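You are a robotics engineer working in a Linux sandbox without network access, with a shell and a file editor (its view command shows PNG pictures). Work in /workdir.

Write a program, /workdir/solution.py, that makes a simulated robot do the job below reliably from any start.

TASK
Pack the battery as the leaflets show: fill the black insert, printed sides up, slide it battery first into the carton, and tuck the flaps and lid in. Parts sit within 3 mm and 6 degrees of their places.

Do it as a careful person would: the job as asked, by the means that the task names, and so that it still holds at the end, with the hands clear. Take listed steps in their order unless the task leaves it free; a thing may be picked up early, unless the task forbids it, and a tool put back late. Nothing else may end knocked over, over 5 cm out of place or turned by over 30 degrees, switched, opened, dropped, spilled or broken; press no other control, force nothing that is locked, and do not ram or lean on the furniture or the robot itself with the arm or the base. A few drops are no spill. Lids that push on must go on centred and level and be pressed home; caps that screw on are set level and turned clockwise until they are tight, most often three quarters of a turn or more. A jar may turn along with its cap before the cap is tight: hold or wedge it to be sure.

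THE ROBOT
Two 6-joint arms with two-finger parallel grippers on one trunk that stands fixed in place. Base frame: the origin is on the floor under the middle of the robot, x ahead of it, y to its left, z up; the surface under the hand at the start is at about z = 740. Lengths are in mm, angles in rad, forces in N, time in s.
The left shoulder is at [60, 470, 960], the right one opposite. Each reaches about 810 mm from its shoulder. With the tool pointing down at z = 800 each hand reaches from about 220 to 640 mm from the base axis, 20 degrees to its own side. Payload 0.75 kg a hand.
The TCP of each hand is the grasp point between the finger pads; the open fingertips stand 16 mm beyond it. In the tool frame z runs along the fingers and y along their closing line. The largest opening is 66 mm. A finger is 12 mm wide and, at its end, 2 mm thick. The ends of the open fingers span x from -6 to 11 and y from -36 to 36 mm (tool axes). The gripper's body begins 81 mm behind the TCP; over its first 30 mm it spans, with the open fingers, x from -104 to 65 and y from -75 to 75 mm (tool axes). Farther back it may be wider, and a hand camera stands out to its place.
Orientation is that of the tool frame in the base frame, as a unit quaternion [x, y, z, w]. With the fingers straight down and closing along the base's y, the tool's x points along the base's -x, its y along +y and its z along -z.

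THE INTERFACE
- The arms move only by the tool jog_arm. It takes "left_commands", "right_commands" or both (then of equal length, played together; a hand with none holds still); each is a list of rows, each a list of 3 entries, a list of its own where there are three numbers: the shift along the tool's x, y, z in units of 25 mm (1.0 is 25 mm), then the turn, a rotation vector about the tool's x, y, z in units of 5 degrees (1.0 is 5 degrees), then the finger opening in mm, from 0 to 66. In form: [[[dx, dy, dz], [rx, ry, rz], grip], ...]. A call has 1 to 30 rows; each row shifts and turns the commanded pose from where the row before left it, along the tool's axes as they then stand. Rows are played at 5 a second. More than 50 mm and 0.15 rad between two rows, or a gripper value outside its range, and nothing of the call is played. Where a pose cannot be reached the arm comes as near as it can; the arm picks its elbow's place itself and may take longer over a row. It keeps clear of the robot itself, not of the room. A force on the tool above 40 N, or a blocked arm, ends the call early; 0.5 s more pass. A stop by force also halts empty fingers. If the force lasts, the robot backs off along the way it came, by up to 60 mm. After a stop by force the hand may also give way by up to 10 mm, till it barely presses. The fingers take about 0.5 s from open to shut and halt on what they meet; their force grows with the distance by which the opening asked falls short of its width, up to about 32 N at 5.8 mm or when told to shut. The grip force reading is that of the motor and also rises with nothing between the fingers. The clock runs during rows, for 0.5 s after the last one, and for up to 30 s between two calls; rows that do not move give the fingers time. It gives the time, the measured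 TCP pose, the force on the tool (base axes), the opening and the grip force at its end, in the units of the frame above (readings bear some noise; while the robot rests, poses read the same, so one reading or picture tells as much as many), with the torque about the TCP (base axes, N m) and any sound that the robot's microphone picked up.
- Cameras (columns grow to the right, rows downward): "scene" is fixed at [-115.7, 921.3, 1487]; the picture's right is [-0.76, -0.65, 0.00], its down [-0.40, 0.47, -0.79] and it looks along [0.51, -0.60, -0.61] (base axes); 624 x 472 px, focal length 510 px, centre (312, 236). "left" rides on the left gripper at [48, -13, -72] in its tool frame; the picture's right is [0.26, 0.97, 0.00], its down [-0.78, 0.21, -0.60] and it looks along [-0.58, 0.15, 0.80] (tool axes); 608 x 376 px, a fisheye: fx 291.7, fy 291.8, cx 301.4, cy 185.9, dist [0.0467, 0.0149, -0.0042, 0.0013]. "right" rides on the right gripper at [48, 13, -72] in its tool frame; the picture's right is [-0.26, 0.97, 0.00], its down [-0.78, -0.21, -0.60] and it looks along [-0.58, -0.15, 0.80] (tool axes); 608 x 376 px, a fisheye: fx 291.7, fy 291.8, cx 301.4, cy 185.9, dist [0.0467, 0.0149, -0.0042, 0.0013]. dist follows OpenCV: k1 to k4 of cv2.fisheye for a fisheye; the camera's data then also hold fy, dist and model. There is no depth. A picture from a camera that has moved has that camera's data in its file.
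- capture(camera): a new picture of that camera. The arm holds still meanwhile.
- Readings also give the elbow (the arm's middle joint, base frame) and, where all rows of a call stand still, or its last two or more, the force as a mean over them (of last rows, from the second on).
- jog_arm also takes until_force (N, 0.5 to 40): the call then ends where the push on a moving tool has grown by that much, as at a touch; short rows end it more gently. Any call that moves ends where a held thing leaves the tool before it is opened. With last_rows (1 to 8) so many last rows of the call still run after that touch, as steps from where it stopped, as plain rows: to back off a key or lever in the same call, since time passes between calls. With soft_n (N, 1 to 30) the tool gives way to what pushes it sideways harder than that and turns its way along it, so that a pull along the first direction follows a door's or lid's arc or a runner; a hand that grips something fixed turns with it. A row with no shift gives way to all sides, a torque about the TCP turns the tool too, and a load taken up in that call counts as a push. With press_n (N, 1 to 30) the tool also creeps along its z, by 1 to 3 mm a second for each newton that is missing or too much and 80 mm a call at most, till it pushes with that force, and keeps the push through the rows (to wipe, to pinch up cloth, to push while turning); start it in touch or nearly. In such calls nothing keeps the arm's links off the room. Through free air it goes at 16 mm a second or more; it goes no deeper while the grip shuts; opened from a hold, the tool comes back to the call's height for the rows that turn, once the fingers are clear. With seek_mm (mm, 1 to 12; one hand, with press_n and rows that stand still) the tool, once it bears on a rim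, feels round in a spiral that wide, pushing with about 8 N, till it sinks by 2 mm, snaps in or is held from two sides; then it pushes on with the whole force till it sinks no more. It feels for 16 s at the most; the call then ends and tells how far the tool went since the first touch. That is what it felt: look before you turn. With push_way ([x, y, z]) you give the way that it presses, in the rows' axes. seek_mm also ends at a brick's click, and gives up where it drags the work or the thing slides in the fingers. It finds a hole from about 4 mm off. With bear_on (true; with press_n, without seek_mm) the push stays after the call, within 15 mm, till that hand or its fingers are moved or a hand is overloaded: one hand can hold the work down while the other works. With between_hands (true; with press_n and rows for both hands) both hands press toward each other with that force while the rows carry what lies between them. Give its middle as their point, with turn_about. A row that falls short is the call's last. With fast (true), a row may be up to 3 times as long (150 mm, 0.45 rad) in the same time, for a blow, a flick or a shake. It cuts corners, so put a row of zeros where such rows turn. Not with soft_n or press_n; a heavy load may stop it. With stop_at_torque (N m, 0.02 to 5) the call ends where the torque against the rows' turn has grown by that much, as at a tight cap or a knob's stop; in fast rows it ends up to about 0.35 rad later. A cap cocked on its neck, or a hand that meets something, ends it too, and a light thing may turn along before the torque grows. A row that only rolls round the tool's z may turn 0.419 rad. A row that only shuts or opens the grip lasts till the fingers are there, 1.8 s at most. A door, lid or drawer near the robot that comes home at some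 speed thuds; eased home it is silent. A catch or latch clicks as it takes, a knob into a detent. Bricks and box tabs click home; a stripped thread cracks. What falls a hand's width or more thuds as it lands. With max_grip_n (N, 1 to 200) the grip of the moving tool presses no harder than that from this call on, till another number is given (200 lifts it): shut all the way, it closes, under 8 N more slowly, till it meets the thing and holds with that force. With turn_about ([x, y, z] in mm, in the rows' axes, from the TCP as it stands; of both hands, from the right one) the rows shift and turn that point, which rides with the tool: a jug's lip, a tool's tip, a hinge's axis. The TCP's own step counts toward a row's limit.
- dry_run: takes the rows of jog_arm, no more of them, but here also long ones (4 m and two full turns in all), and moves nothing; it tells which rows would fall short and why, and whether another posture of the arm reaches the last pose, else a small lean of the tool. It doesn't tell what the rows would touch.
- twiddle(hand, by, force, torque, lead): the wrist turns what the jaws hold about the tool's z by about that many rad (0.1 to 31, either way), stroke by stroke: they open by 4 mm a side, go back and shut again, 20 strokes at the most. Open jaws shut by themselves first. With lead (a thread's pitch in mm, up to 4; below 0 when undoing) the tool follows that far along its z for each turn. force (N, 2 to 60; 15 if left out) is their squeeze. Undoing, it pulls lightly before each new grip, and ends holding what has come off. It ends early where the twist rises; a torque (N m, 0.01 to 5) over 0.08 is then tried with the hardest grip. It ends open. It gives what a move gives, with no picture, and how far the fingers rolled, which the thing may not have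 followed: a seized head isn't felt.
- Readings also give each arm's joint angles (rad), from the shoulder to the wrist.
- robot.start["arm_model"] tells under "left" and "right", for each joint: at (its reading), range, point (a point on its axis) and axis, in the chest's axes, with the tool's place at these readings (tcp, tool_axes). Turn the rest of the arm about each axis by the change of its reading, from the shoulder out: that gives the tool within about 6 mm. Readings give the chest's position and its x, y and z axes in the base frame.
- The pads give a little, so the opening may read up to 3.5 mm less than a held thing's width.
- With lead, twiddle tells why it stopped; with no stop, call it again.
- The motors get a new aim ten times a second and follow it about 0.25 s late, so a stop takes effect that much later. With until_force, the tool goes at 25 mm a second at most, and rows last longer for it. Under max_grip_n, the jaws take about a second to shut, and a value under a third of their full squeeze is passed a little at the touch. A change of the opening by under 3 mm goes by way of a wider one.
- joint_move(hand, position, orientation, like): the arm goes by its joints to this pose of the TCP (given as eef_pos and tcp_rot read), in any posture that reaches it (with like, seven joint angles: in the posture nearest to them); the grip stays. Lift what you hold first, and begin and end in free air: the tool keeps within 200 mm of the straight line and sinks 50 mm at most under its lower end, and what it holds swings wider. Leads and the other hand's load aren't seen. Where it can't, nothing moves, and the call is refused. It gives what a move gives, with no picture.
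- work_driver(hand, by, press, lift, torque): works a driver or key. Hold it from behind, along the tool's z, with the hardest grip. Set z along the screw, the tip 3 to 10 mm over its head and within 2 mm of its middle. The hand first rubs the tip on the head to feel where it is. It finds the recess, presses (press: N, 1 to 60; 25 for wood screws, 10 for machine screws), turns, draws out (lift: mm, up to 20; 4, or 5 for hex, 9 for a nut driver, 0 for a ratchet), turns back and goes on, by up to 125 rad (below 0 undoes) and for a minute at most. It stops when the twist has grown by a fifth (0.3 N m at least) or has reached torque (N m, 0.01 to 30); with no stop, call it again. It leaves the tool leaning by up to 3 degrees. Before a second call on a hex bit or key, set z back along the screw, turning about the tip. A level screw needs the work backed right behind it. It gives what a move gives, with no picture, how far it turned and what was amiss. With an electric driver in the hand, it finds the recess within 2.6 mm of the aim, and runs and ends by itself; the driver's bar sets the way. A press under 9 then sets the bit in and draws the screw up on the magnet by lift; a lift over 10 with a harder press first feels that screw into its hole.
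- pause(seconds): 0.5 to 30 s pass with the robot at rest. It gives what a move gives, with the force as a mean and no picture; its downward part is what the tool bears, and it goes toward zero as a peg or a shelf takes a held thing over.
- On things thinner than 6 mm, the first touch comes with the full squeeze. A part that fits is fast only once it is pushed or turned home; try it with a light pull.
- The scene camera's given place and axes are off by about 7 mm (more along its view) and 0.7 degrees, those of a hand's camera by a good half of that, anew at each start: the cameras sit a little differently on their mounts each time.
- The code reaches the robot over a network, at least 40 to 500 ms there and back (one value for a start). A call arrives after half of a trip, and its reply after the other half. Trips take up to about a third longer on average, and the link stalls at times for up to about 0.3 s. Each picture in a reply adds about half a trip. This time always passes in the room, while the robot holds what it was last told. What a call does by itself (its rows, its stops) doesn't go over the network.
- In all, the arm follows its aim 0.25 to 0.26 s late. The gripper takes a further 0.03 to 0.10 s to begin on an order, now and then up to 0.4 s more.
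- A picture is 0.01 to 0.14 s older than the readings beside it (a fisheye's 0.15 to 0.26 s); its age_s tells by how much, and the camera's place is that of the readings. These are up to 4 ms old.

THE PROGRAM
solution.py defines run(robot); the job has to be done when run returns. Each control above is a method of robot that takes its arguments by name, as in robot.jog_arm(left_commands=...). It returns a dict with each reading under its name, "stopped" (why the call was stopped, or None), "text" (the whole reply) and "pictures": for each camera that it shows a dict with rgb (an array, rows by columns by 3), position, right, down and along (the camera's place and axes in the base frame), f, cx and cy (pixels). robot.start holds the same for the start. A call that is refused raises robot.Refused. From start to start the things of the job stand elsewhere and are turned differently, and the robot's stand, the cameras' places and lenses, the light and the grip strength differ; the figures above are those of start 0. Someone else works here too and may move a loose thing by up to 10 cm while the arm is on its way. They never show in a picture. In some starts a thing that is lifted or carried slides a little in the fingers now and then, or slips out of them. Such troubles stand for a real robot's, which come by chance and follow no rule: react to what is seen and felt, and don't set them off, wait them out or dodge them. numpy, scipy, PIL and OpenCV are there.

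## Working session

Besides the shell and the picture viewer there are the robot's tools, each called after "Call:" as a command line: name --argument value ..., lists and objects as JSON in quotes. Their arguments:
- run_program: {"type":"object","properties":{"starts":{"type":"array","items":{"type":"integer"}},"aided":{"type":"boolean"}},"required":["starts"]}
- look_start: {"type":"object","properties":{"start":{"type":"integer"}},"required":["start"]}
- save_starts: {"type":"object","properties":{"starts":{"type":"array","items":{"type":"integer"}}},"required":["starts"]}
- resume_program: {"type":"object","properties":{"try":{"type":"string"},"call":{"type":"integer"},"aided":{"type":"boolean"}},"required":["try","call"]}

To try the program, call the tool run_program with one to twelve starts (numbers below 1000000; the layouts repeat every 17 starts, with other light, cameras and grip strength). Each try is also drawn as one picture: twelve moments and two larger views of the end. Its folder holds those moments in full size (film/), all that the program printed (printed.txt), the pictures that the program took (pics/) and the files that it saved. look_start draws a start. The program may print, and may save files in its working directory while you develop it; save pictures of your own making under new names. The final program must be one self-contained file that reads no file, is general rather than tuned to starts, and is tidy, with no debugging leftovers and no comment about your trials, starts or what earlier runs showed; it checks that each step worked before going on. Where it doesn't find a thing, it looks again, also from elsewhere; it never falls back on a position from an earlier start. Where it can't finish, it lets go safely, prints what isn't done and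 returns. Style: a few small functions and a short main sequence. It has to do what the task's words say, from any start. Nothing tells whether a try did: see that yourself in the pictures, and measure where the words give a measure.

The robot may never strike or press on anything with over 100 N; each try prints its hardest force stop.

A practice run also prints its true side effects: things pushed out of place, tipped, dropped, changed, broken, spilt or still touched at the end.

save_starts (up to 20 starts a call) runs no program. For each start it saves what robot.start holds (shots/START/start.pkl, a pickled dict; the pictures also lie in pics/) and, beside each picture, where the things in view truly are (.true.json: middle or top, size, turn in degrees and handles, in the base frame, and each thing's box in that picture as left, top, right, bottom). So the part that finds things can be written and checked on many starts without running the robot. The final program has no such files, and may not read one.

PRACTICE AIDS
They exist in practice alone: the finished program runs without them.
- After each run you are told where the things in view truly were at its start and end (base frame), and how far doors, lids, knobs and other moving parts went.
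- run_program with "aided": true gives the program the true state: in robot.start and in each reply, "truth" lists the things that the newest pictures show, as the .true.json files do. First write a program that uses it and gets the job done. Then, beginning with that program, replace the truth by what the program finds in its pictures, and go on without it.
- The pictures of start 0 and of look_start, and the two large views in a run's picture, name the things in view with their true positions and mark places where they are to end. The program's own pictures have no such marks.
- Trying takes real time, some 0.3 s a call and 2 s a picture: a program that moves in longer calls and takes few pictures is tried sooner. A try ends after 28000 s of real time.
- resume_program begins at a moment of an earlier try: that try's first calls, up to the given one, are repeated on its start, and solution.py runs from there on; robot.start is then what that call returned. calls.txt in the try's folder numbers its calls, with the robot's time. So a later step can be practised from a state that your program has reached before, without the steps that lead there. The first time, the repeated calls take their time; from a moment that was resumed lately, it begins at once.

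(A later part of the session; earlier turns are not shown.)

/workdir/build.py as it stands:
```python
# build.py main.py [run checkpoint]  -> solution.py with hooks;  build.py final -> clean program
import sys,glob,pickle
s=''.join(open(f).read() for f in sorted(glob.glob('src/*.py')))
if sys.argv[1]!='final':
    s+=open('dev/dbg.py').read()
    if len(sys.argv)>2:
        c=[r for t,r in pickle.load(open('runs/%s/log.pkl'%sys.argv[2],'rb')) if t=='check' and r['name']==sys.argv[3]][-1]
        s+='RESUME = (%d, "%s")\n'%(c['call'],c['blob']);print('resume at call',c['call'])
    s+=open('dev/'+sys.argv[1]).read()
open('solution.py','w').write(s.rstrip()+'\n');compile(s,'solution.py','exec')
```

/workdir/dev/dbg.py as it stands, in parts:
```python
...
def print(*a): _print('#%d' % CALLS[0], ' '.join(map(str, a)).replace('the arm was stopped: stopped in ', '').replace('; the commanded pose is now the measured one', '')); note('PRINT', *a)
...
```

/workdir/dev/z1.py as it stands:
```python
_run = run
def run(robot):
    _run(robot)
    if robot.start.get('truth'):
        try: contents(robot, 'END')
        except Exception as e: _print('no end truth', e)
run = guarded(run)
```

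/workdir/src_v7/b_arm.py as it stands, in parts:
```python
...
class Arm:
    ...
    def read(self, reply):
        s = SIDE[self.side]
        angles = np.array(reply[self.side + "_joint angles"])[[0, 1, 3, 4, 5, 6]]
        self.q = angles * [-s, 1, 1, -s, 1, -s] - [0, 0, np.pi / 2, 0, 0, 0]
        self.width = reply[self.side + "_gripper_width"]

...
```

```bash
cd /workdir && cat > expo.py <<'E'
# exposure of the hand cameras in the start pictures
import glob,cv2,numpy as np,sys
seen={}
for d in sorted(glob.glob('runs/*_start*'))+glob.glob('shots/*'):
    n=int(d.split('start')[-1].split('/')[-1])
    if n in seen and 'shots' not in d: continue
    out=[]
    for s in ('left','right'):
        im=cv2.imread(d+'/pics/000_%s.png'%s)
        if im is None: break
        im=im[...,::-1].astype(float);b=cv2.GaussianBlur(im,(0,0),2)
        g=(b[...,1]>1.3*b[...,0]+5)&(b[...,1]>1.2*b[...,2]+5)
        lin=((im/255)**2.2).mean()
        out+=[np.median(b[g][:,1]) if g.sum()>500 else 0,100*(im.min(2)>248).mean(),lin,(im-cv2.GaussianBlur(im,(0,0),1))[g].std() if g.sum()>500 else 0]
    if len(out)==8 and 'start' in open(d+'/calls.txt').read()[:0]+'start' if 'runs' in d else True: seen[n]=out
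A=np.array([[n]+v for n,v in seen.items() if len(v)==8]);np.set_printoptions(precision=2,suppress=True,linewidth=200)
print(len(A),'starts; columns: start, [mat green, % white, mean light, grain] left, right')
for c in (1,5):
    print('col',c,np.percentile(A[:,c],[0,5,25,50,75,90,95,100]));o=A[np.argsort(-A[:,c])];print(o[:9]);print(o[-3:])
E
python3 expo.py
```

```text
88 starts; columns: start, [mat green, % white, mean light, grain] left, right
col 1 [ 93.99 101.02 118.53 130.51 138.97 148.73 156.71 201.51]
[[1013.    201.51   13.33    0.35    3.02  131.98    0.      0.16    1.75]
 [  35.    167.35   10.73    0.28    2.6   126.9     0.      0.16    1.69]
 [  44.    162.69    6.98    0.25    1.89  152.29    0.26    0.21    1.44]
 [  20.    160.52   12.69    0.27    4.08  138.1     0.      0.22    1.8 ]
 [  18.    158.72   10.06    0.26    2.61  149.13    0.01    0.24    2.84]
 [  54.    152.99    9.39    0.25    3.08  142.42    0.      0.26    1.66]
 [  42.    150.76   10.53    0.26    2.06  138.26    1.09    0.23    2.16]
 [   2.    149.35   11.28    0.28    1.47  127.02    0.      0.19    1.22]
 [  38.    148.81   12.59    0.3     2.02  118.69    0.      0.19    1.27]]
[[   4.     97.58    0.      0.14    1.29  132.1     0.43    0.23    1.69]
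 [1006.     96.26    0.      0.13    1.74  104.58    0.      0.15    1.27]
 [  64.     93.99    0.      0.11    1.66  213.32   18.71    0.46    2.86]]
col 5 [ 95.86 104.8  124.99 132.04 142.34 157.39 171.73 213.32]
[[  64.     93.99    0.      0.11    1.66  213.32   18.71    0.46    2.86]
 [  67.    148.7     5.4     0.25    3.69  188.01    7.86    0.3     2.65]
 [1008.    130.71    0.      0.21    1.63  177.07    9.49    0.3     2.07]
 [  10.    145.73    0.      0.19    1.7   174.48    8.9     0.32    1.47]
 [1014.    134.68    0.      0.12    1.85  173.98    6.14    0.28    2.41]
 [  62.    148.23    0.06    0.15    2.67  167.55    6.73    0.26    2.97]
 [  37.    135.96    1.06    0.23    1.94  161.64    8.68    0.32    1.74]
 [  13.    101.55    0.      0.15    1.37  159.06   12.88    0.32    2.13]
 [1011.    144.18    0.      0.24    2.65  157.8     4.75    0.25    2.42]]
[[  1.   119.03   0.     0.17   1.51 101.73   0.     0.11   1.25]
 [  9.   119.91   0.     0.2    2.01 100.82   0.     0.14   1.52]
 [ 21.   120.27   0.     0.17   2.32  95.86   0.     0.14   5.48]][ WARN:0@0.009] global loadsave.cpp:275 findDecoder imread_('runs/002_start12/pics/000_left.png'): can't open/read file: check file path/integrity
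[ WARN:0@0.009] global loadsave.cpp:275 findDecoder imread_('runs/003_start12/pics/000_left.png'): can't open/read file: check file path/integrity
[ WARN:0@0.009] global loadsave.cpp:275 findDecoder imread_('runs/004_start1/pics/000_left.png'): can't open/read file: check file path/integrity
[ WARN:0@0.009] global loadsave.cpp:275 findDecoder imread_('runs/004_start12/pics/000_left.png'): can't open/read file: check file path/integrity
[ WARN:0@0.009] global loadsave.cpp:275 findDecoder imread_('runs/004_start14/pics/000_left.png'): can't open/read file: check file path/integrity
[ WARN:0@0.009] global loadsave.cpp:275 findDecoder imread_('runs/005_start11/pics/000_left.png'): can't open/read file: check file path/integrity
[ WARN:0@0.009] global loadsave.cpp:275 findDecoder imread_('runs/005_start28/pics/000_left.png'): can't open/read file: check file path/integrity
[ WARN:0@0.009] global loadsave.cpp:275 findDecoder imread_('runs/006_start10/pics/000_left.png'): can't open/read file: check file path/integrity
[ WARN:0@0.009] global loadsave.cpp:275 findDecoder imread_('runs/006_start5/pics/000_left.png'): can't open/read file: check file path/integrity
[ WARN:0@0.009] global loadsave.cpp:275 findDecoder imread_('runs/007_start0/pics/000_left.png'): can't open/read file: check file path/integrity
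[ WARN:0@0.009] global loadsave.cpp:275 findDecoder imread_('runs/007_start16/pics/000_left.png'): can't open/read file: check file path/integrity
[ WARN:0@0.009] global loadsave.cpp:275 findDecoder imread_('runs/007_start5/pics/000_left.png'): can't open/read file: check file path/integrity
[ WARN:0@0.009] global loadsave.cpp:275 findDecoder imread_('runs/008_start0/pics/000_left.png'): can't open/read file: check file path/integrity
[ WARN:0@0.009] global loadsave.cpp:275 findDecoder imread_('runs/008_start16/pics/000_left.png'): can't open/read file: check file path/integrity
[ WARN:0@0.009] global loadsave.cpp:275 findDecoder imread_('runs/009_start0/pics/000_left.png'): can't open/read file: check file path/integrity
[ WARN:0@0.009] global loadsave.cpp:275 findDecoder imread_('runs/009_start16/pics/000_left.png'): can't open/read file: check file path/integrity
[ WARN:0@0.009] global loadsave.cpp:275 findDecoder imread_('runs/009_start5/pics/000_left.png'): can't open/read file: check file path/integrity
[ WARN:0@0.009] global loadsave.cpp:275 findDecoder imread_('runs/010_start5/pics/000_left.png'): can't open/read file: check file path/integrity
[ WARN:0@0.009] global loadsave.cpp:275 findDecoder imread_('runs/011_start5/pics/000_left.png'): can't open/read file: check file path/integrity
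[ WARN:0@0.009] global loadsave.cpp:275 findDecoder imread_('runs/012_start5/pics/000_left.png'): can't open/read file: check file path/integrity
[ WARN:0@0.009] global loadsave.cpp:275 findDecoder imread_('runs/013_start5/pics/000_left.png'): can't open/read file: check file path/integrity
```

Call:
save_starts --starts '[1020,1021,1022,1023,1024,1025,1026,1027,1028,1029,1030,1031,1032,1033,1034,1035,1036,1037,1038,1039]'

```text
shots/1020: start.pkl, pics/000_scene.true.json, pics/000_right.true.json, pics/000_left.true.json
shots/1021: start.pkl, pics/000_scene.true.json, pics/000_right.true.json, pics/000_left.true.json
shots/1022: start.pkl, pics/000_scene.true.json, pics/000_right.true.json, pics/000_left.true.json
shots/1023: start.pkl, pics/000_scene.true.json, pics/000_right.true.json, pics/000_left.true.json
shots/1024: start.pkl, pics/000_scene.true.json, pics/000_right.true.json, pics/000_left.true.json
shots/1025: start.pkl, pics/000_scene.true.json, pics/000_right.true.json, pics/000_left.true.json
shots/1026: start.pkl, pics/000_scene.true.json, pics/000_right.true.json, pics/000_left.true.json
shots/1027: start.pkl, pics/000_scene.true.json, pics/000_right.true.json, pics/000_left.true.json
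shots/1028: start.pkl, pics/000_scene.true.json, pics/000_right.true.json, pics/000_left.true.json
shots/1029: start.pkl, pics/000_scene.true.json, pics/000_right.true.json, pics/000_left.true.json
shots/1030: start.pkl, pics/000_scene.true.json, pics/000_right.true.json, pics/000_left.true.json
shots/1031: start.pkl, pics/000_scene.true.json, pics/000_right.true.json, pics/000_left.true.json
shots/1032: start.pkl, pics/000_scene.true.json, pics/000_right.true.json, pics/000_left.true.json
shots/1033: start.pkl, pics/000_scene.true.json, pics/000_right.true.json, pics/000_left.true.json
shots/1034: start.pkl, pics/000_scene.true.json, pics/000_right.true.json, pics/000_left.true.json
shots/1035: start.pkl, pics/000_scene.true.json, pics/000_right.true.json, pics/000_left.true.json
shots/1036: start.pkl, pics/000_scene.true.json, pics/000_right.true.json, pics/000_left.true.json
shots/1037: start.pkl, pics/000_scene.true.json, pics/000_right.true.json, pics/000_left.true.json
shots/1038: start.pkl, pics/000_scene.true.json, pics/000_right.true.json, pics/000_left.true.json
shots/1039: start.pkl, pics/000_scene.true.json, pics/000_right.true.json, pics/000_left.true.json
```

Call:
save_starts --starts '[1040,1041,1042,1043,1044,1045,1046,1047,1048,1049,1050,1051,1052,1053,1054,1055,1056,1057,1058,1059]'

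```text
shots/1040: start.pkl, pics/000_scene.true.json, pics/000_right.true.json, pics/000_left.true.json
shots/1041: start.pkl, pics/000_scene.true.json, pics/000_right.true.json, pics/000_left.true.json
shots/1042: start.pkl, pics/000_scene.true.json, pics/000_right.true.json, pics/000_left.true.json
shots/1043: start.pkl, pics/000_scene.true.json, pics/000_right.true.json, pics/000_left.true.json
shots/1044: start.pkl, pics/000_scene.true.json, pics/000_right.true.json, pics/000_left.true.json
shots/1045: start.pkl, pics/000_scene.true.json, pics/000_right.true.json, pics/000_left.true.json
shots/1046: start.pkl, pics/000_scene.true.json, pics/000_right.true.json, pics/000_left.true.json
shots/1047: start.pkl, pics/000_scene.true.json, pics/000_right.true.json, pics/000_left.true.json
shots/1048: start.pkl, pics/000_scene.true.json, pics/000_right.true.json, pics/000_left.true.json
shots/1049: start.pkl, pics/000_scene.true.json, pics/000_right.true.json, pics/000_left.true.json
shots/1050: start.pkl, pics/000_scene.true.json, pics/000_right.true.json, pics/000_left.true.json
shots/1051: start.pkl, pics/000_scene.true.json, pics/000_right.true.json, pics/000_left.true.json
shots/1052: start.pkl, pics/000_scene.true.json, pics/000_right.true.json, pics/000_left.true.json
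shots/1053: start.pkl, pics/000_scene.true.json, pics/000_right.true.json, pics/000_left.true.json
shots/1054: start.pkl, pics/000_scene.true.json, pics/000_right.true.json, pics/000_left.true.json
shots/1055: start.pkl, pics/000_scene.true.json, pics/000_right.true.json, pics/000_left.true.json
shots/1056: start.pkl, pics/000_scene.true.json, pics/000_right.true.json, pics/000_left.true.json
shots/1057: start.pkl, pics/000_scene.true.json, pics/000_right.true.json, pics/000_left.true.json
shots/1058: start.pkl, pics/000_scene.true.json, pics/000_right.true.json, pics/000_left.true.json
shots/1059: start.pkl, pics/000_scene.true.json, pics/000_right.true.json, pics/000_left.true.json
```

Call:
save_starts --starts '[1060,1061,1062,1063,1064,1065,1066,1067,1068,1069,1070,1071,1072,1073,1074,1075,1076,1077,1078,1079]'

```text
shots/1060: start.pkl, pics/000_scene.true.json, pics/000_right.true.json, pics/000_left.true.json
shots/1061: start.pkl, pics/000_scene.true.json, pics/000_right.true.json, pics/000_left.true.json
shots/1062: start.pkl, pics/000_scene.true.json, pics/000_right.true.json, pics/000_left.true.json
shots/1063: start.pkl, pics/000_scene.true.json, pics/000_right.true.json, pics/000_left.true.json
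shots/1064: start.pkl, pics/000_scene.true.json, pics/000_right.true.json, pics/000_left.true.json
shots/1065: start.pkl, pics/000_scene.true.json, pics/000_right.true.json, pics/000_left.true.json
shots/1066: start.pkl, pics/000_scene.true.json, pics/000_right.true.json, pics/000_left.true.json
shots/1067: start.pkl, pics/000_scene.true.json, pics/000_right.true.json, pics/000_left.true.json
shots/1068: start.pkl, pics/000_scene.true.json, pics/000_right.true.json, pics/000_left.true.json
shots/1069: start.pkl, pics/000_scene.true.json, pics/000_right.true.json, pics/000_left.true.json
shots/1070: start.pkl, pics/000_scene.true.json, pics/000_right.true.json, pics/000_left.true.json
shots/1071: start.pkl, pics/000_scene.true.json, pics/000_right.true.json, pics/000_left.true.json
shots/1072: start.pkl, pics/000_scene.true.json, pics/000_right.true.json, pics/000_left.true.json
shots/1073: start.pkl, pics/000_scene.true.json, pics/000_right.true.json, pics/000_left.true.json
shots/1074: start.pkl, pics/000_scene.true.json, pics/000_right.true.json, pics/000_left.true.json
shots/1075: start.pkl, pics/000_scene.true.json, pics/000_right.true.json, pics/000_left.true.json
shots/1076: start.pkl, pics/000_scene.true.json, pics/000_right.true.json, pics/000_left.true.json
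shots/1077: start.pkl, pics/000_scene.true.json, pics/000_right.true.json, pics/000_left.true.json
shots/1078: start.pkl, pics/000_scene.true.json, pics/000_right.true.json, pics/000_left.true.json
shots/1079: start.pkl, pics/000_scene.true.json, pics/000_right.true.json, pics/000_left.true.json
```

Call:
save_starts --starts '[1080,1081,1082,1083,1084,1085,1086,1087,1088,1089,1090,1091,1092,1093,1094,1095,1096,1097,1098,1099]'

```text
shots/1080: start.pkl, pics/000_scene.true.json, pics/000_right.true.json, pics/000_left.true.json
shots/1081: start.pkl, pics/000_scene.true.json, pics/000_right.true.json, pics/000_left.true.json
shots/1082: start.pkl, pics/000_scene.true.json, pics/000_right.true.json, pics/000_left.true.json
shots/1083: start.pkl, pics/000_scene.true.json, pics/000_right.true.json, pics/000_left.true.json
shots/1084: start.pkl, pics/000_scene.true.json, pics/000_right.true.json, pics/000_left.true.json
shots/1085: start.pkl, pics/000_scene.true.json, pics/000_right.true.json, pics/000_left.true.json
shots/1086: start.pkl, pics/000_scene.true.json, pics/000_right.true.json, pics/000_left.true.json
shots/1087: start.pkl, pics/000_scene.true.json, pics/000_right.true.json, pics/000_left.true.json
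shots/1088: start.pkl, pics/000_scene.true.json, pics/000_right.true.json, pics/000_left.true.json
shots/1089: start.pkl, pics/000_scene.true.json, pics/000_right.true.json, pics/000_left.true.json
shots/1090: start.pkl, pics/000_scene.true.json, pics/000_right.true.json, pics/000_left.true.json
shots/1091: start.pkl, pics/000_scene.true.json, pics/000_right.true.json, pics/000_left.true.json
shots/1092: start.pkl, pics/000_scene.true.json, pics/000_right.true.json, pics/000_left.true.json
shots/1093: start.pkl, pics/000_scene.true.json, pics/000_right.true.json, pics/000_left.true.json
shots/1094: start.pkl, pics/000_scene.true.json, pics/000_right.true.json, pics/000_left.true.json
shots/1095: start.pkl, pics/000_scene.true.json, pics/000_right.true.json, pics/000_left.true.json
shots/1096: start.pkl, pics/000_scene.true.json, pics/000_right.true.json, pics/000_left.true.json
shots/1097: start.pkl, pics/000_scene.true.json, pics/000_right.true.json, pics/000_left.true.json
shots/1098: start.pkl, pics/000_scene.true.json, pics/000_right.true.json, pics/000_left.true.json
shots/1099: start.pkl, pics/000_scene.true.json, pics/000_right.true.json, pics/000_left.true.json
```

```bash
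cd /workdir && cat > expo.py <<'E'
# exposure, colour, grain and sharpness of the hand cameras in the saved start pictures
import glob,cv2,numpy as np,sys
A=[]
for d in glob.glob('shots/*'):
    out=[int(d.split('/')[-1])]
    for s in ('left','right'):
        im=cv2.imread(d+'/pics/000_%s.png'%s)[...,::-1].astype(float);b=cv2.GaussianBlur(im,(0,0),2)
        g=((b[...,1]>1.25*b[...,0]+5)&(b[...,1]>1.15*b[...,2]+5)).astype(np.uint8);g=cv2.erode(g,np.ones((9,9)))>0
        y=im.mean(2);g1=np.hypot(*np.gradient(cv2.GaussianBlur(y,(0,0),.6)));g2=np.hypot(*np.gradient(cv2.GaussianBlur(y,(0,0),2)))
        m=np.median(b[g],axis=0)
        out+=[m[1],m[0]/m[1],m[2]/m[1],(im-cv2.GaussianBlur(im,(0,0),1.5))[g].std(),np.percentile(g1,99.5)/np.percentile(g2,99.5)]
    A.append(out)
A=np.array(A);np.set_printoptions(precision=2,suppress=True,linewidth=200)
for c,n in enumerate(2*['green','r/g','b/g','grain','sharp']):
    o=A[np.argsort(A[:,c+1])];print('LR'[c//5],n,'median %.2f'%np.median(A[:,c+1]),'low',*['%d:%.2f'%(r[0],r[c+1]) for r in o[:4]],'high',*['%d:%.2f'%(r[0],r[c+1]) for r in o[::-1][:5]])
E
python3 expo.py
```

```text
L green median 134.58 low 1028:82.65 1006:97.93 4:98.84 1060:99.35 high 1013:204.21 1061:185.00 1041:175.77 1053:173.16 1085:164.17
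L r/g median 0.49 low 1080:0.43 1032:0.44 1012:0.45 1003:0.46 high 1064:0.58 1048:0.55 1044:0.54 1017:0.53 1027:0.52
L b/g median 0.63 low 1064:0.57 1069:0.58 1017:0.58 1034:0.58 high 1061:0.69 1083:0.69 1043:0.69 2:0.68 1095:0.68
L grain median 1.32 low 15:0.90 1065:0.91 1067:0.92 1098:0.92 high 1024:2.93 1026:2.74 1058:2.69 1053:2.51 1061:2.46
L sharp median 1.95 low 1036:1.64 1065:1.67 15:1.68 1003:1.70 high 1024:2.32 1058:2.29 0:2.28 1053:2.28 1019:2.27
R green median 137.59 low 1062:96.60 1094:98.99 1027:99.47 1079:99.96 high 1083:199.15 1078:184.35 1061:180.88 1008:179.20 10:175.86
R r/g median 0.49 low 1010:0.37 1092:0.39 1095:0.39 1075:0.41 high 1026:0.59 1059:0.53 1033:0.53 1013:0.52 1028:0.52
R b/g median 0.63 low 0:0.57 1033:0.57 7:0.57 1041:0.58 high 1036:0.72 1083:0.68 1060:0.68 1006:0.67 1015:0.67
R grain median 0.91 low 1094:0.73 1:0.74 3:0.74 1057:0.75 high 1092:9.45 1044:7.68 1075:6.35 1095:5.51 1010:5.30
R sharp median 1.90 low 1086:1.55 2:1.57 1001:1.57 1005:1.61 high 1044:2.35 1092:2.23 1029:2.21 1097:2.20 1032:2.18
```

```bash
cd /workdir && python3 build.py z1.py
```

```text
(no output)
```

Call:
run_program --starts '[1013,1061,1083,1028,1064,1024,1036]' --aided true

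```text
start 1013: the program ran to its end; ended at 551 s after 249 calls; force stops 0; side effects: none; picture: runs/077_start1013/film.png
truly, at the start (base frame, mm): pocket insert middle [338.0, 189.0, 747.0], turned -79.0 degrees; replacement battery middle [542.0, 271.0, 762.0], turned -105.0 degrees; warranty booklet middle [493.0, 88.0, 761.0], turned -105.0 degrees; adhesive strip pack middle [487.0, 182.0, 761.0], turned -105.0 degrees; adhesive strip pack middle [545.0, 167.0, 761.0], turned -105.0 degrees; open battery carton middle [420.0, 490.0, 780.0], turned 180.0 degrees; tuck tongue middle [420.0, 366.0, 768.0], turned to 80.0 degrees (shut -20.0, open 90.0); carton lid middle [420.0, 381.0, 769.0], turned to 100.0 degrees (shut 0.0, open 175.0); parts rest middle [519.0, 184.0, 750.0], turned -105.0 degrees; white cell nest middle [575.0, -288.0, 746.0], turned -90.0 degrees
truly, at the end (base frame, mm): open battery carton middle [420.0, 490.0, 780.0], turned -180.0 degrees; tuck tongue middle [420.0, 394.0, 788.0], turned to -7.4 degrees (shut -20.0, open 90.0); carton lid middle [420.0, 388.0, 780.0], turned to 11.6 degrees (shut 0.0, open 175.0); yellow cell nest middle [575.0, -458.0, 746.0], turned -90.0 degrees; blue cell nest middle [575.0, -373.0, 746.0], turned -90.0 degrees; white cell nest middle [575.0, -288.0, 746.0], turned -90.0 degrees; parts rest middle [519.0, 184.0, 750.0], turned -105.0 degrees; leaflet middle [735.0, 521.0, 873.0], turned -90.0 degrees
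truly, parts that move: tuck tongue turns from -20 (shut) to 90 (open) degrees: 80 at the start, -25 to 80.1 on the way, -7.4 at the end; carton lid turns from 0 (shut) to 175 (open) degrees: 100 at the start, -0 to 100.2 on the way, 11.6 at the end; dust flap turns from 0 (shut) to 150 (open) degrees: 105 at the start, 105 to 105 on the way, 105 at the end; dust flap turns from 0 (shut) to 150 (open) degrees: 105 at the start, 105 to 105 on the way, 105 at the end; dust flap turns from 0 (shut) to 150 (open) degrees: 105 at the start, -0 to 105 on the way, 5.7 at the end; dust flap turns from 0 (shut) to 150 (open) degrees: 105 at the start, 105 to 105 on the way, 105 at the end; dust flap turns from 0 (shut) to 150 (open) degrees: 105 at the start, -0 to 105 on the way, 5.7 at the end
#247 The battery is packed.
END insert [421.0, 489.0, 779.0] -90.0 0 | batt [-40.  -1.   9.] y0 t0 | book [50.  0.  8.] y0 t0

start 1061: the program ran to its end; ended at 527 s after 269 calls; force stops 0; side effects: none; picture: runs/077_start1061/film.png
truly, at the start (base frame, mm): pocket insert middle [237.0, 213.0, 747.0], turned -111.0 degrees; replacement battery middle [449.0, 155.0, 762.0], turned -88.0 degrees; warranty booklet middle [457.0, -35.0, 761.0], turned -88.0 degrees; adhesive strip pack middle [423.0, 53.0, 761.0], turned -88.0 degrees; adhesive strip pack middle [483.0, 56.0, 761.0], turned -88.0 degrees; open battery carton middle [320.0, 490.0, 780.0], turned 180.0 degrees; dust flap middle [376.0, 382.0, 781.0], turned to 105.0 degrees (shut 0.0, open 150.0); carton lid middle [320.0, 381.0, 769.0], turned to 100.0 degrees (shut 0.0, open 175.0); tuck tongue middle [320.0, 366.0, 768.0], turned to 80.0 degrees (shut -20.0, open 90.0); dust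 flap middle [264.0, 382.0, 781.0], turned to 105.0 degrees (shut 0.0, open 150.0); leaflet middle [549.0, 523.0, 873.0], turned -97.0 degrees; parts rest middle [452.0, 65.0, 750.0], turned -88.0 degrees; white cell nest middle [475.0, -288.0, 746.0], turned -90.0 degrees; leaflet middle [656.0, 64.0, 873.0], turned -86.0 degrees; blue cell nest middle [475.0, -373.0, 746.0], turned -90.0 degrees; slim sample battery middle [625.0, -297.0, 762.0], turned 0.0 degrees
truly, at the end (base frame, mm): open battery carton middle [320.0, 490.0, 780.0], turned 180.0 degrees; tuck tongue middle [320.0, 394.0, 788.0], turned to -7.6 degrees (shut -20.0, open 90.0); carton lid middle [320.0, 388.0, 780.0], turned to 11.8 degrees (shut 0.0, open 175.0); leaflet middle [549.0, 523.0, 873.0], turned -97.0 degrees; yellow cell nest middle [475.0, -458.0, 746.0], turned -90.0 degrees; blue cell nest middle [475.0, -373.0, 746.0], turned -90.0 degrees; white cell nest middle [475.0, -288.0, 746.0], turned -90.0 degrees; long sample battery middle [625.0, -453.0, 762.0], turned 0.0 degrees; short sample battery middle [625.0, -375.0, 762.0], turned 0.0 degrees; cell rest middle [625.0, -375.0, 750.0], turned -90.0 degrees; slim sample battery middle [625.0, -297.0, 762.0], turned 0.0 degrees
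truly, parts that move: dust flap turns from 0 (shut) to 150 (open) degrees: 105 at the start, 105 to 105 on the way, 105 at the end; carton lid turns from 0 (shut) to 175 (open) degrees: 100 at the start, -0 to 100.2 on the way, 11.8 at the end; tuck tongue turns from -20 (shut) to 90 (open) degrees: 80 at the start, -25 to 80 on the way, -7.6 at the end; dust flap turns from 0 (shut) to 150 (open) degrees: 105 at the start, -0 to 105 on the way, 5.8 at the end; dust flap turns from 0 (shut) to 150 (open) degrees: 105 at the start, 5.8 to 105 on the way, 5.8 at the end; dust flap turns from 0 (shut) to 150 (open) degrees: 105 at the start, 105 to 105 on the way, 105 at the end; dust flap turns from 0 (shut) to 150 (open) degrees: 105 at the start, 105 to 105 on the way, 105 at the end; dust flap turns from 0 (shut) to 150 (open) degrees: 105 at the start, 105 to 105 on the way, 105 at the end
#23 Trying again: the insert is not where it was
#267 The battery is packed.
END insert [318.0, 489.0, 779.0] -90.0 0 | batt [-40.   1.   9.] y0 t0 | book [49.  0.  8.] y0 t0

start 1083: the program ran to its end; ended at 755 s after 384 calls; force stops 0; side effects: none; picture: runs/077_start1083/film.png
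truly, at the start (base frame, mm): pocket insert middle [301.0, 131.0, 747.0], turned -65.0 degrees; replacement battery middle [521.0, 231.0, 762.0], turned -92.0 degrees; warranty booklet middle [515.0, 41.0, 761.0], turned -92.0 degrees; adhesive strip pack middle [488.0, 132.0, 761.0], turned -92.0 degrees; open battery carton middle [370.0, 440.0, 780.0], turned 180.0 degrees; dust flap middle [426.0, 332.0, 781.0], turned to 105.0 degrees (shut 0.0, open 150.0); tuck tongue middle [370.0, 316.0, 768.0], turned to 80.0 degrees (shut -20.0, open 90.0); dust flap middle [314.0, 332.0, 781.0], turned to 105.0 degrees (shut 0.0, open 150.0); carton lid middle [370.0, 331.0, 769.0], turned to 100.0 degrees (shut 0.0, open 175.0); parts rest middle [518.0, 141.0, 750.0], turned -92.0 degrees; leaflet middle [689.0, 35.0, 873.0], turned -90.0 degrees; white cell nest middle [525.0, -338.0, 746.0], turned -90.0 degrees; leaflet middle [712.0, 483.0, 873.0], turned -94.0 degrees
truly, at the end (base frame, mm): open battery carton middle [369.0, 440.0, 780.0], turned 180.0 degrees; dust flap middle [416.0, 335.0, 781.0], turned to 44.0 degrees (shut 0.0, open 150.0); carton lid middle [369.0, 335.0, 764.0], turned to 140.9 degrees (shut 0.0, open 175.0); tuck tongue middle [369.0, 324.0, 754.0], turned to 80.1 degrees (shut -20.0, open 90.0); parts rest middle [518.0, 141.0, 750.0], turned -92.0 degrees; blue cell nest middle [525.0, -423.0, 746.0], turned -90.0 degrees; yellow cell nest middle [525.0, -508.0, 746.0], turned -90.0 degrees; white cell nest middle [525.0, -338.0, 746.0], turned -90.0 degrees; leaflet middle [712.0, 483.0, 873.0], turned -94.0 degrees; short sample battery middle [675.0, -425.0, 762.0], turned 0.0 degrees; leaflet middle [689.0, 35.0, 873.0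], turned -90.0 degrees; long sample battery middle [675.0, -503.0, 762.0], turned 0.0 degrees; slim sample battery middle [675.0, -347.0, 762.0], turned 0.0 degrees; cell rest middle [675.0, -425.0, 750.0], turned -90.0 degrees
truly, parts that move: dust flap turns from 0 (shut) to 150 (open) degrees: 105 at the start, 105 to 105 on the way, 105 at the end; tuck tongue turns from -20 (shut) to 90 (open) degrees: 80 at the start, 80 to 80.1 on the way, 80.1 at the end; dust flap turns from 0 (shut) to 150 (open) degrees: 105 at the start, 105 to 105 on the way, 105 at the end; carton lid turns from 0 (shut) to 175 (open) degrees: 100 at the start, 100 to 175 on the way, 140.9 at the end; dust flap turns from 0 (shut) to 150 (open) degrees: 105 at the start, 42.9 to 105 on the way, 44 at the end; dust flap turns from 0 (shut) to 150 (open) degrees: 105 at the start, 105 to 105 on the way, 105 at the end; dust flap turns from 0 (shut) to 150 (open) degrees: 105 at the start, 105 to 105 on the way, 105 at the end; dust flap turns from 0 (shut) to 150 (open) degrees: 105 at the start, 105 to 105 on the way, 105 at the end
#223 Trying again: the insert catches in the carton's mouth
#334 Trying again: the lid is not tucked in
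#346 Trying again: the lid is not tucked in
#358 Trying again: the lid is not tucked in
#370 Trying again: the lid is not tucked in
#382 Not done: tuck lid (the lid is not tucked in)
END insert [369.0, 441.0, 779.0] -90.0 0 | batt [-40.   0.   9.] y0 t0 | book [51.  0.  8.] y0 t0

start 1028: the program ran to its end; ended at 755 s after 384 calls; force stops 0; side effects: none; picture: runs/077_start1028/film.png
truly, at the start (base frame, mm): pocket insert middle [302.0, 167.0, 747.0], turned -88.0 degrees; replacement battery middle [444.0, 164.0, 762.0], turned -84.0 degrees; warranty booklet middle [463.0, -25.0, 761.0], turned -84.0 degrees; adhesive strip pack middle [424.0, 61.0, 761.0], turned -84.0 degrees; adhesive strip pack middle [484.0, 68.0, 761.0], turned -84.0 degrees; open battery carton middle [370.0, 490.0, 780.0], turned 180.0 degrees; dust flap middle [426.0, 382.0, 781.0], turned to 105.0 degrees (shut 0.0, open 150.0); tuck tongue middle [370.0, 366.0, 768.0], turned to 80.0 degrees (shut -20.0, open 90.0); carton lid middle [370.0, 381.0, 769.0], turned to 100.0 degrees (shut 0.0, open 175.0); dust flap middle [314.0, 382.0, 781.0], turned to 105.0 degrees (shut 0.0, open 150.0); parts rest middle [453.0, 74.0, 750.0], turned -84.0 degrees; leaflet middle [646.0, 530.0, 873.0], turned -86.0 degrees; white cell nest middle [525.0, -288.0, 746.0], turned -90.0 degrees; leaflet middle [704.0, 69.0, 873.0], turned -93.0 degrees
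truly, at the end (base frame, mm): open battery carton middle [369.0, 490.0, 780.0], turned 180.0 degrees; tuck tongue middle [369.0, 394.0, 788.0], turned to -7.4 degrees (shut -20.0, open 90.0); carton lid middle [369.0, 388.0, 780.0], turned to 11.5 degrees (shut 0.0, open 175.0); yellow cell nest middle [525.0, -458.0, 746.0], turned -90.0 degrees; blue cell nest middle [525.0, -373.0, 746.0], turned -90.0 degrees; white cell nest middle [525.0, -288.0, 746.0], turned -90.0 degrees; leaflet middle [646.0, 530.0, 873.0], turned -86.0 degrees; long sample battery middle [675.0, -453.0, 762.0], turned 0.0 degrees; short sample battery middle [675.0, -375.0, 762.0], turned 0.0 degrees; cell rest middle [675.0, -375.0, 750.0], turned -90.0 degrees; slim sample battery middle [675.0, -297.0, 762.0], turned 0.0 degrees
truly, parts that move: dust flap turns from 0 (shut) to 150 (open) degrees: 105 at the start, 105 to 105 on the way, 105 at the end; tuck tongue turns from -20 (shut) to 90 (open) degrees: 80 at the start, -25 to 80 on the way, -7.4 at the end; carton lid turns from 0 (shut) to 175 (open) degrees: 100 at the start, -0 to 100.3 on the way, 11.5 at the end; dust flap turns from 0 (shut) to 150 (open) degrees: 105 at the start, -0 to 105 on the way, 5.7 at the end; dust flap turns from 0 (shut) to 150 (open) degrees: 105 at the start, 105 to 105 on the way, 105 at the end; dust flap turns from 0 (shut) to 150 (open) degrees: 105 at the start, -0 to 105 on the way, 5.7 at the end; dust flap turns from 0 (shut) to 150 (open) degrees: 105 at the start, 105 to 105 on the way, 105 at the end; dust flap turns from 0 (shut) to 150 (open) degrees: 105 at the start, 105 to 105 on the way, 105 at the end
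#179 Trying again: the battery has turned in the fingers
#198 Trying again: row 10 (left hand): the held thing left the tool
#217 Trying again: the battery had to be nudged
#236 Trying again: row 5 (left hand): the held thing left the tool
#382 The battery is packed.
END insert [368.0, 490.0, 779.0] -90.0 0 | batt [-40.   0.   9.] y0 t0 | book [50.  0.  8.] y-1 t0

start 1064: the program ran to its end; ended at 453 s after 253 calls; force stops 0; side effects: none; picture: runs/077_start1064/film.png
truly, at the start (base frame, mm): pocket insert middle [338.0, 189.0, 747.0], turned -79.0 degrees; replacement battery middle [542.0, 271.0, 762.0], turned -105.0 degrees; warranty booklet middle [493.0, 87.0, 761.0], turned -105.0 degrees; adhesive strip pack middle [487.0, 182.0, 761.0], turned -105.0 degrees; adhesive strip pack middle [545.0, 166.0, 761.0], turned -105.0 degrees; open battery carton middle [420.0, 490.0, 780.0], turned 180.0 degrees; dust flap middle [476.0, 382.0, 781.0], turned to 105.0 degrees (shut 0.0, open 150.0); carton lid middle [420.0, 381.0, 769.0], turned to 100.0 degrees (shut 0.0, open 175.0); tuck tongue middle [420.0, 366.0, 768.0], turned to 80.0 degrees (shut -20.0, open 90.0); parts rest middle [519.0, 184.0, 750.0], turned -105.0 degrees; leaflet middle [736.0, 521.0, 873.0], turned -91.0 degrees
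truly, at the end (base frame, mm): open battery carton middle [421.0, 490.0, 780.0], turned 180.0 degrees; tuck tongue middle [421.0, 393.0, 788.0], turned to -7.5 degrees (shut -20.0, open 90.0); carton lid middle [421.0, 388.0, 780.0], turned to 11.7 degrees (shut 0.0, open 175.0); yellow cell nest middle [575.0, -458.0, 746.0], turned -90.0 degrees; blue cell nest middle [575.0, -373.0, 746.0], turned -90.0 degrees; white cell nest middle [575.0, -288.0, 746.0], turned -90.0 degrees; parts rest middle [519.0, 184.0, 750.0], turned -105.0 degrees
truly, parts that move: dust flap turns from 0 (shut) to 150 (open) degrees: 105 at the start, 5.8 to 105 on the way, 5.8 at the end; carton lid turns from 0 (shut) to 175 (open) degrees: 100 at the start, -0 to 100.2 on the way, 11.7 at the end; tuck tongue turns from -20 (shut) to 90 (open) degrees: 80 at the start, -25 to 80.1 on the way, -7.5 at the end; dust flap turns from 0 (shut) to 150 (open) degrees: 105 at the start, -0 to 105 on the way, 5.8 at the end; dust flap turns from 0 (shut) to 150 (open) degrees: 105 at the start, 105 to 105 on the way, 105 at the end; dust flap turns from 0 (shut) to 150 (open) degrees: 105 at the start, -0 to 105 on the way, 5.8 at the end; dust flap turns from 0 (shut) to 150 (open) degrees: 105 at the start, 105 to 105 on the way, 105 at the end; dust flap turns from 0 (shut) to 150 (open) degrees: 105 at the start, 105 to 105 on the way, 105 at the end
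#251 The battery is packed.
END insert [421.0, 489.0, 779.0] -90.0 0 | book [51.  0.  8.] y0 t0

start 1024: the program ran to its end; ended at 474 s after 260 calls; force stops 0; side effects: none; picture: runs/077_start1024/film.png
truly, at the start (base frame, mm): pocket insert middle [242.0, 241.0, 747.0], turned -99.0 degrees; replacement battery middle [450.0, 200.0, 762.0], turned -91.0 degrees; warranty booklet middle [447.0, 10.0, 761.0], turned -91.0 degrees; adhesive strip pack middle [419.0, 101.0, 761.0], turned -91.0 degrees; adhesive strip pack middle [479.0, 100.0, 761.0], turned -91.0 degrees; open battery carton middle [320.0, 490.0, 780.0], turned 180.0 degrees; dust flap middle [264.0, 382.0, 781.0], turned to 105.0 degrees (shut 0.0, open 150.0); dust flap middle [376.0, 382.0, 781.0], turned to 105.0 degrees (shut 0.0, open 150.0); carton lid middle [320.0, 381.0, 769.0], turned to 100.0 degrees (shut 0.0, open 175.0); tuck tongue middle [320.0, 366.0, 768.0], turned to 80.0 degrees (shut -20.0, open 90.0); parts rest middle [449.0, 110.0, 750.0], turned -91.0 degrees; white cell nest middle [475.0, -288.0, 746.0], turned -90.0 degrees
truly, at the end (base frame, mm): open battery carton middle [320.0, 490.0, 780.0], turned 180.0 degrees; tuck tongue middle [320.0, 394.0, 788.0], turned to -7.4 degrees (shut -20.0, open 90.0); carton lid middle [320.0, 388.0, 780.0], turned to 11.5 degrees (shut 0.0, open 175.0); yellow cell nest middle [475.0, -458.0, 746.0], turned -90.0 degrees; blue cell nest middle [475.0, -373.0, 746.0], turned -90.0 degrees; white cell nest middle [475.0, -288.0, 746.0], turned -90.0 degrees; long sample battery middle [625.0, -453.0, 762.0], turned 0.0 degrees; short sample battery middle [625.0, -375.0, 762.0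], turned 0.0 degrees; cell rest middle [625.0, -375.0, 750.0], turned -90.0 degrees; leaflet middle [673.0, 528.0, 873.0], turned -101.0 degrees; slim sample battery middle [625.0, -297.0, 762.0], turned 0.0 degrees; parts rest middle [449.0, 110.0, 750.0], turned -91.0 degrees
truly, parts that move: dust flap turns from 0 (shut) to 150 (open) degrees: 105 at the start, 105 to 105 on the way, 105 at the end; dust flap turns from 0 (shut) to 150 (open) degrees: 105 at the start, -0 to 105 on the way, 5.7 at the end; carton lid turns from 0 (shut) to 175 (open) degrees: 100 at the start, -0 to 100.2 on the way, 11.5 at the end; tuck tongue turns from -20 (shut) to 90 (open) degrees: 80 at the start, -25 to 80.1 on the way, -7.4 at the end; dust flap turns from 0 (shut) to 150 (open) degrees: 105 at the start, 105 to 105 on the way, 105 at the end; dust flap turns from 0 (shut) to 150 (open) degrees: 105 at the start, -0 to 105 on the way, 5.7 at the end; dust flap turns from 0 (shut) to 150 (open) degrees: 105 at the start, 105 to 105 on the way, 105 at the end; dust flap turns from 0 (shut) to 150 (open) degrees: 105 at the start, 105 to 105 on the way, 105 at the end
#258 The battery is packed.
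END insert [319.0, 489.0, 779.0] -89.0 0 | batt [-41.   1.   9.] y0 t0 | book [50.  0.  8.] y0 t0 | stri [ 49. -18.   5.] y0 t0

start 1036: the program ran to its end; ended at 669 s after 334 calls; force stops 0; side effects: none; picture: runs/077_start1036/film.png
truly, at the start (base frame, mm): pocket insert middle [281.0, 132.0, 747.0], turned -71.0 degrees; replacement battery middle [488.0, 283.0, 762.0], turned -85.0 degrees; warranty booklet middle [506.0, 94.0, 761.0], turned -85.0 degrees; adhesive strip pack middle [468.0, 181.0, 761.0], turned -85.0 degrees; adhesive strip pack middle [528.0, 186.0, 761.0], turned -85.0 degrees; open battery carton middle [370.0, 540.0, 780.0], turned 180.0 degrees; dust flap middle [314.0, 432.0, 781.0], turned to 105.0 degrees (shut 0.0, open 150.0); tuck tongue middle [370.0, 416.0, 768.0], turned to 80.0 degrees (shut -20.0, open 90.0); dust flap middle [426.0, 432.0, 781.0], turned to 105.0 degrees (shut 0.0, open 150.0); carton lid middle [370.0, 431.0, 769.0], turned to 100.0 degrees (shut 0.0, open 175.0); parts rest middle [497.0, 194.0, 750.0], turned -85.0 degrees; leaflet middle [645.0, 576.0, 873.0], turned -87.0 degrees; white cell nest middle [525.0, -238.0, 746.0], turned -90.0 degrees
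truly, at the end (base frame, mm): open battery carton middle [369.0, 540.0, 780.0], turned 180.0 degrees; tuck tongue middle [369.0, 444.0, 788.0], turned to -7.2 degrees (shut -20.0, open 90.0); carton lid middle [369.0, 438.0, 780.0], turned to 11.2 degrees (shut 0.0, open 175.0); yellow cell nest middle [525.0, -408.0, 746.0], turned -90.0 degrees; blue cell nest middle [525.0, -323.0, 746.0], turned -90.0 degrees; white cell nest middle [525.0, -238.0, 746.0], turned -90.0 degrees; parts rest middle [497.0, 194.0, 750.0], turned -85.0 degrees; leaflet middle [645.0, 576.0, 873.0], turned -87.0 degrees; long sample battery middle [675.0, -403.0, 762.0], turned 0.0 degrees; short sample battery middle [675.0, -325.0, 762.0], turned 0.0 degrees; cell rest middle [675.0, -325.0, 750.0], turned -90.0 degrees
truly, parts that move: dust flap turns from 0 (shut) to 150 (open) degrees: 105 at the start, -0 to 105 on the way, 5.6 at the end; tuck tongue turns from -20 (shut) to 90 (open) degrees: 80 at the start, -25 to 80.1 on the way, -7.2 at the end; dust flap turns from 0 (shut) to 150 (open) degrees: 105 at the start, 105 to 105 on the way, 105 at the end; carton lid turns from 0 (shut) to 175 (open) degrees: 100 at the start, -0 to 100.2 on the way, 11.2 at the end; dust flap turns from 0 (shut) to 150 (open) degrees: 105 at the start, -0 to 105 on the way, 5.6 at the end; dust flap turns from 0 (shut) to 150 (open) degrees: 105 at the start, 105 to 105 on the way, 105 at the end; dust flap turns from 0 (shut) to 150 (open) degrees: 105 at the start, 105 to 105 on the way, 105 at the end; dust flap turns from 0 (shut) to 150 (open) degrees: 105 at the start, 105 to 105 on the way, 105 at the end
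#37 Trying again: the insert is not where it was
#80 Trying again: the strip pack does not lie in its pocket
#111 Trying again: row 8 (left hand): the held thing left the tool
#139 Trying again: the strip pack had to be nudged
#332 The battery is packed.
END insert [368.0, 538.0, 779.0] -89.0 0 | batt [-41.   1.   9.] y0 t0 | book [50.  0.  8.] y0 t0 | stri [ 49. -18.   5.] y-1 t0
```

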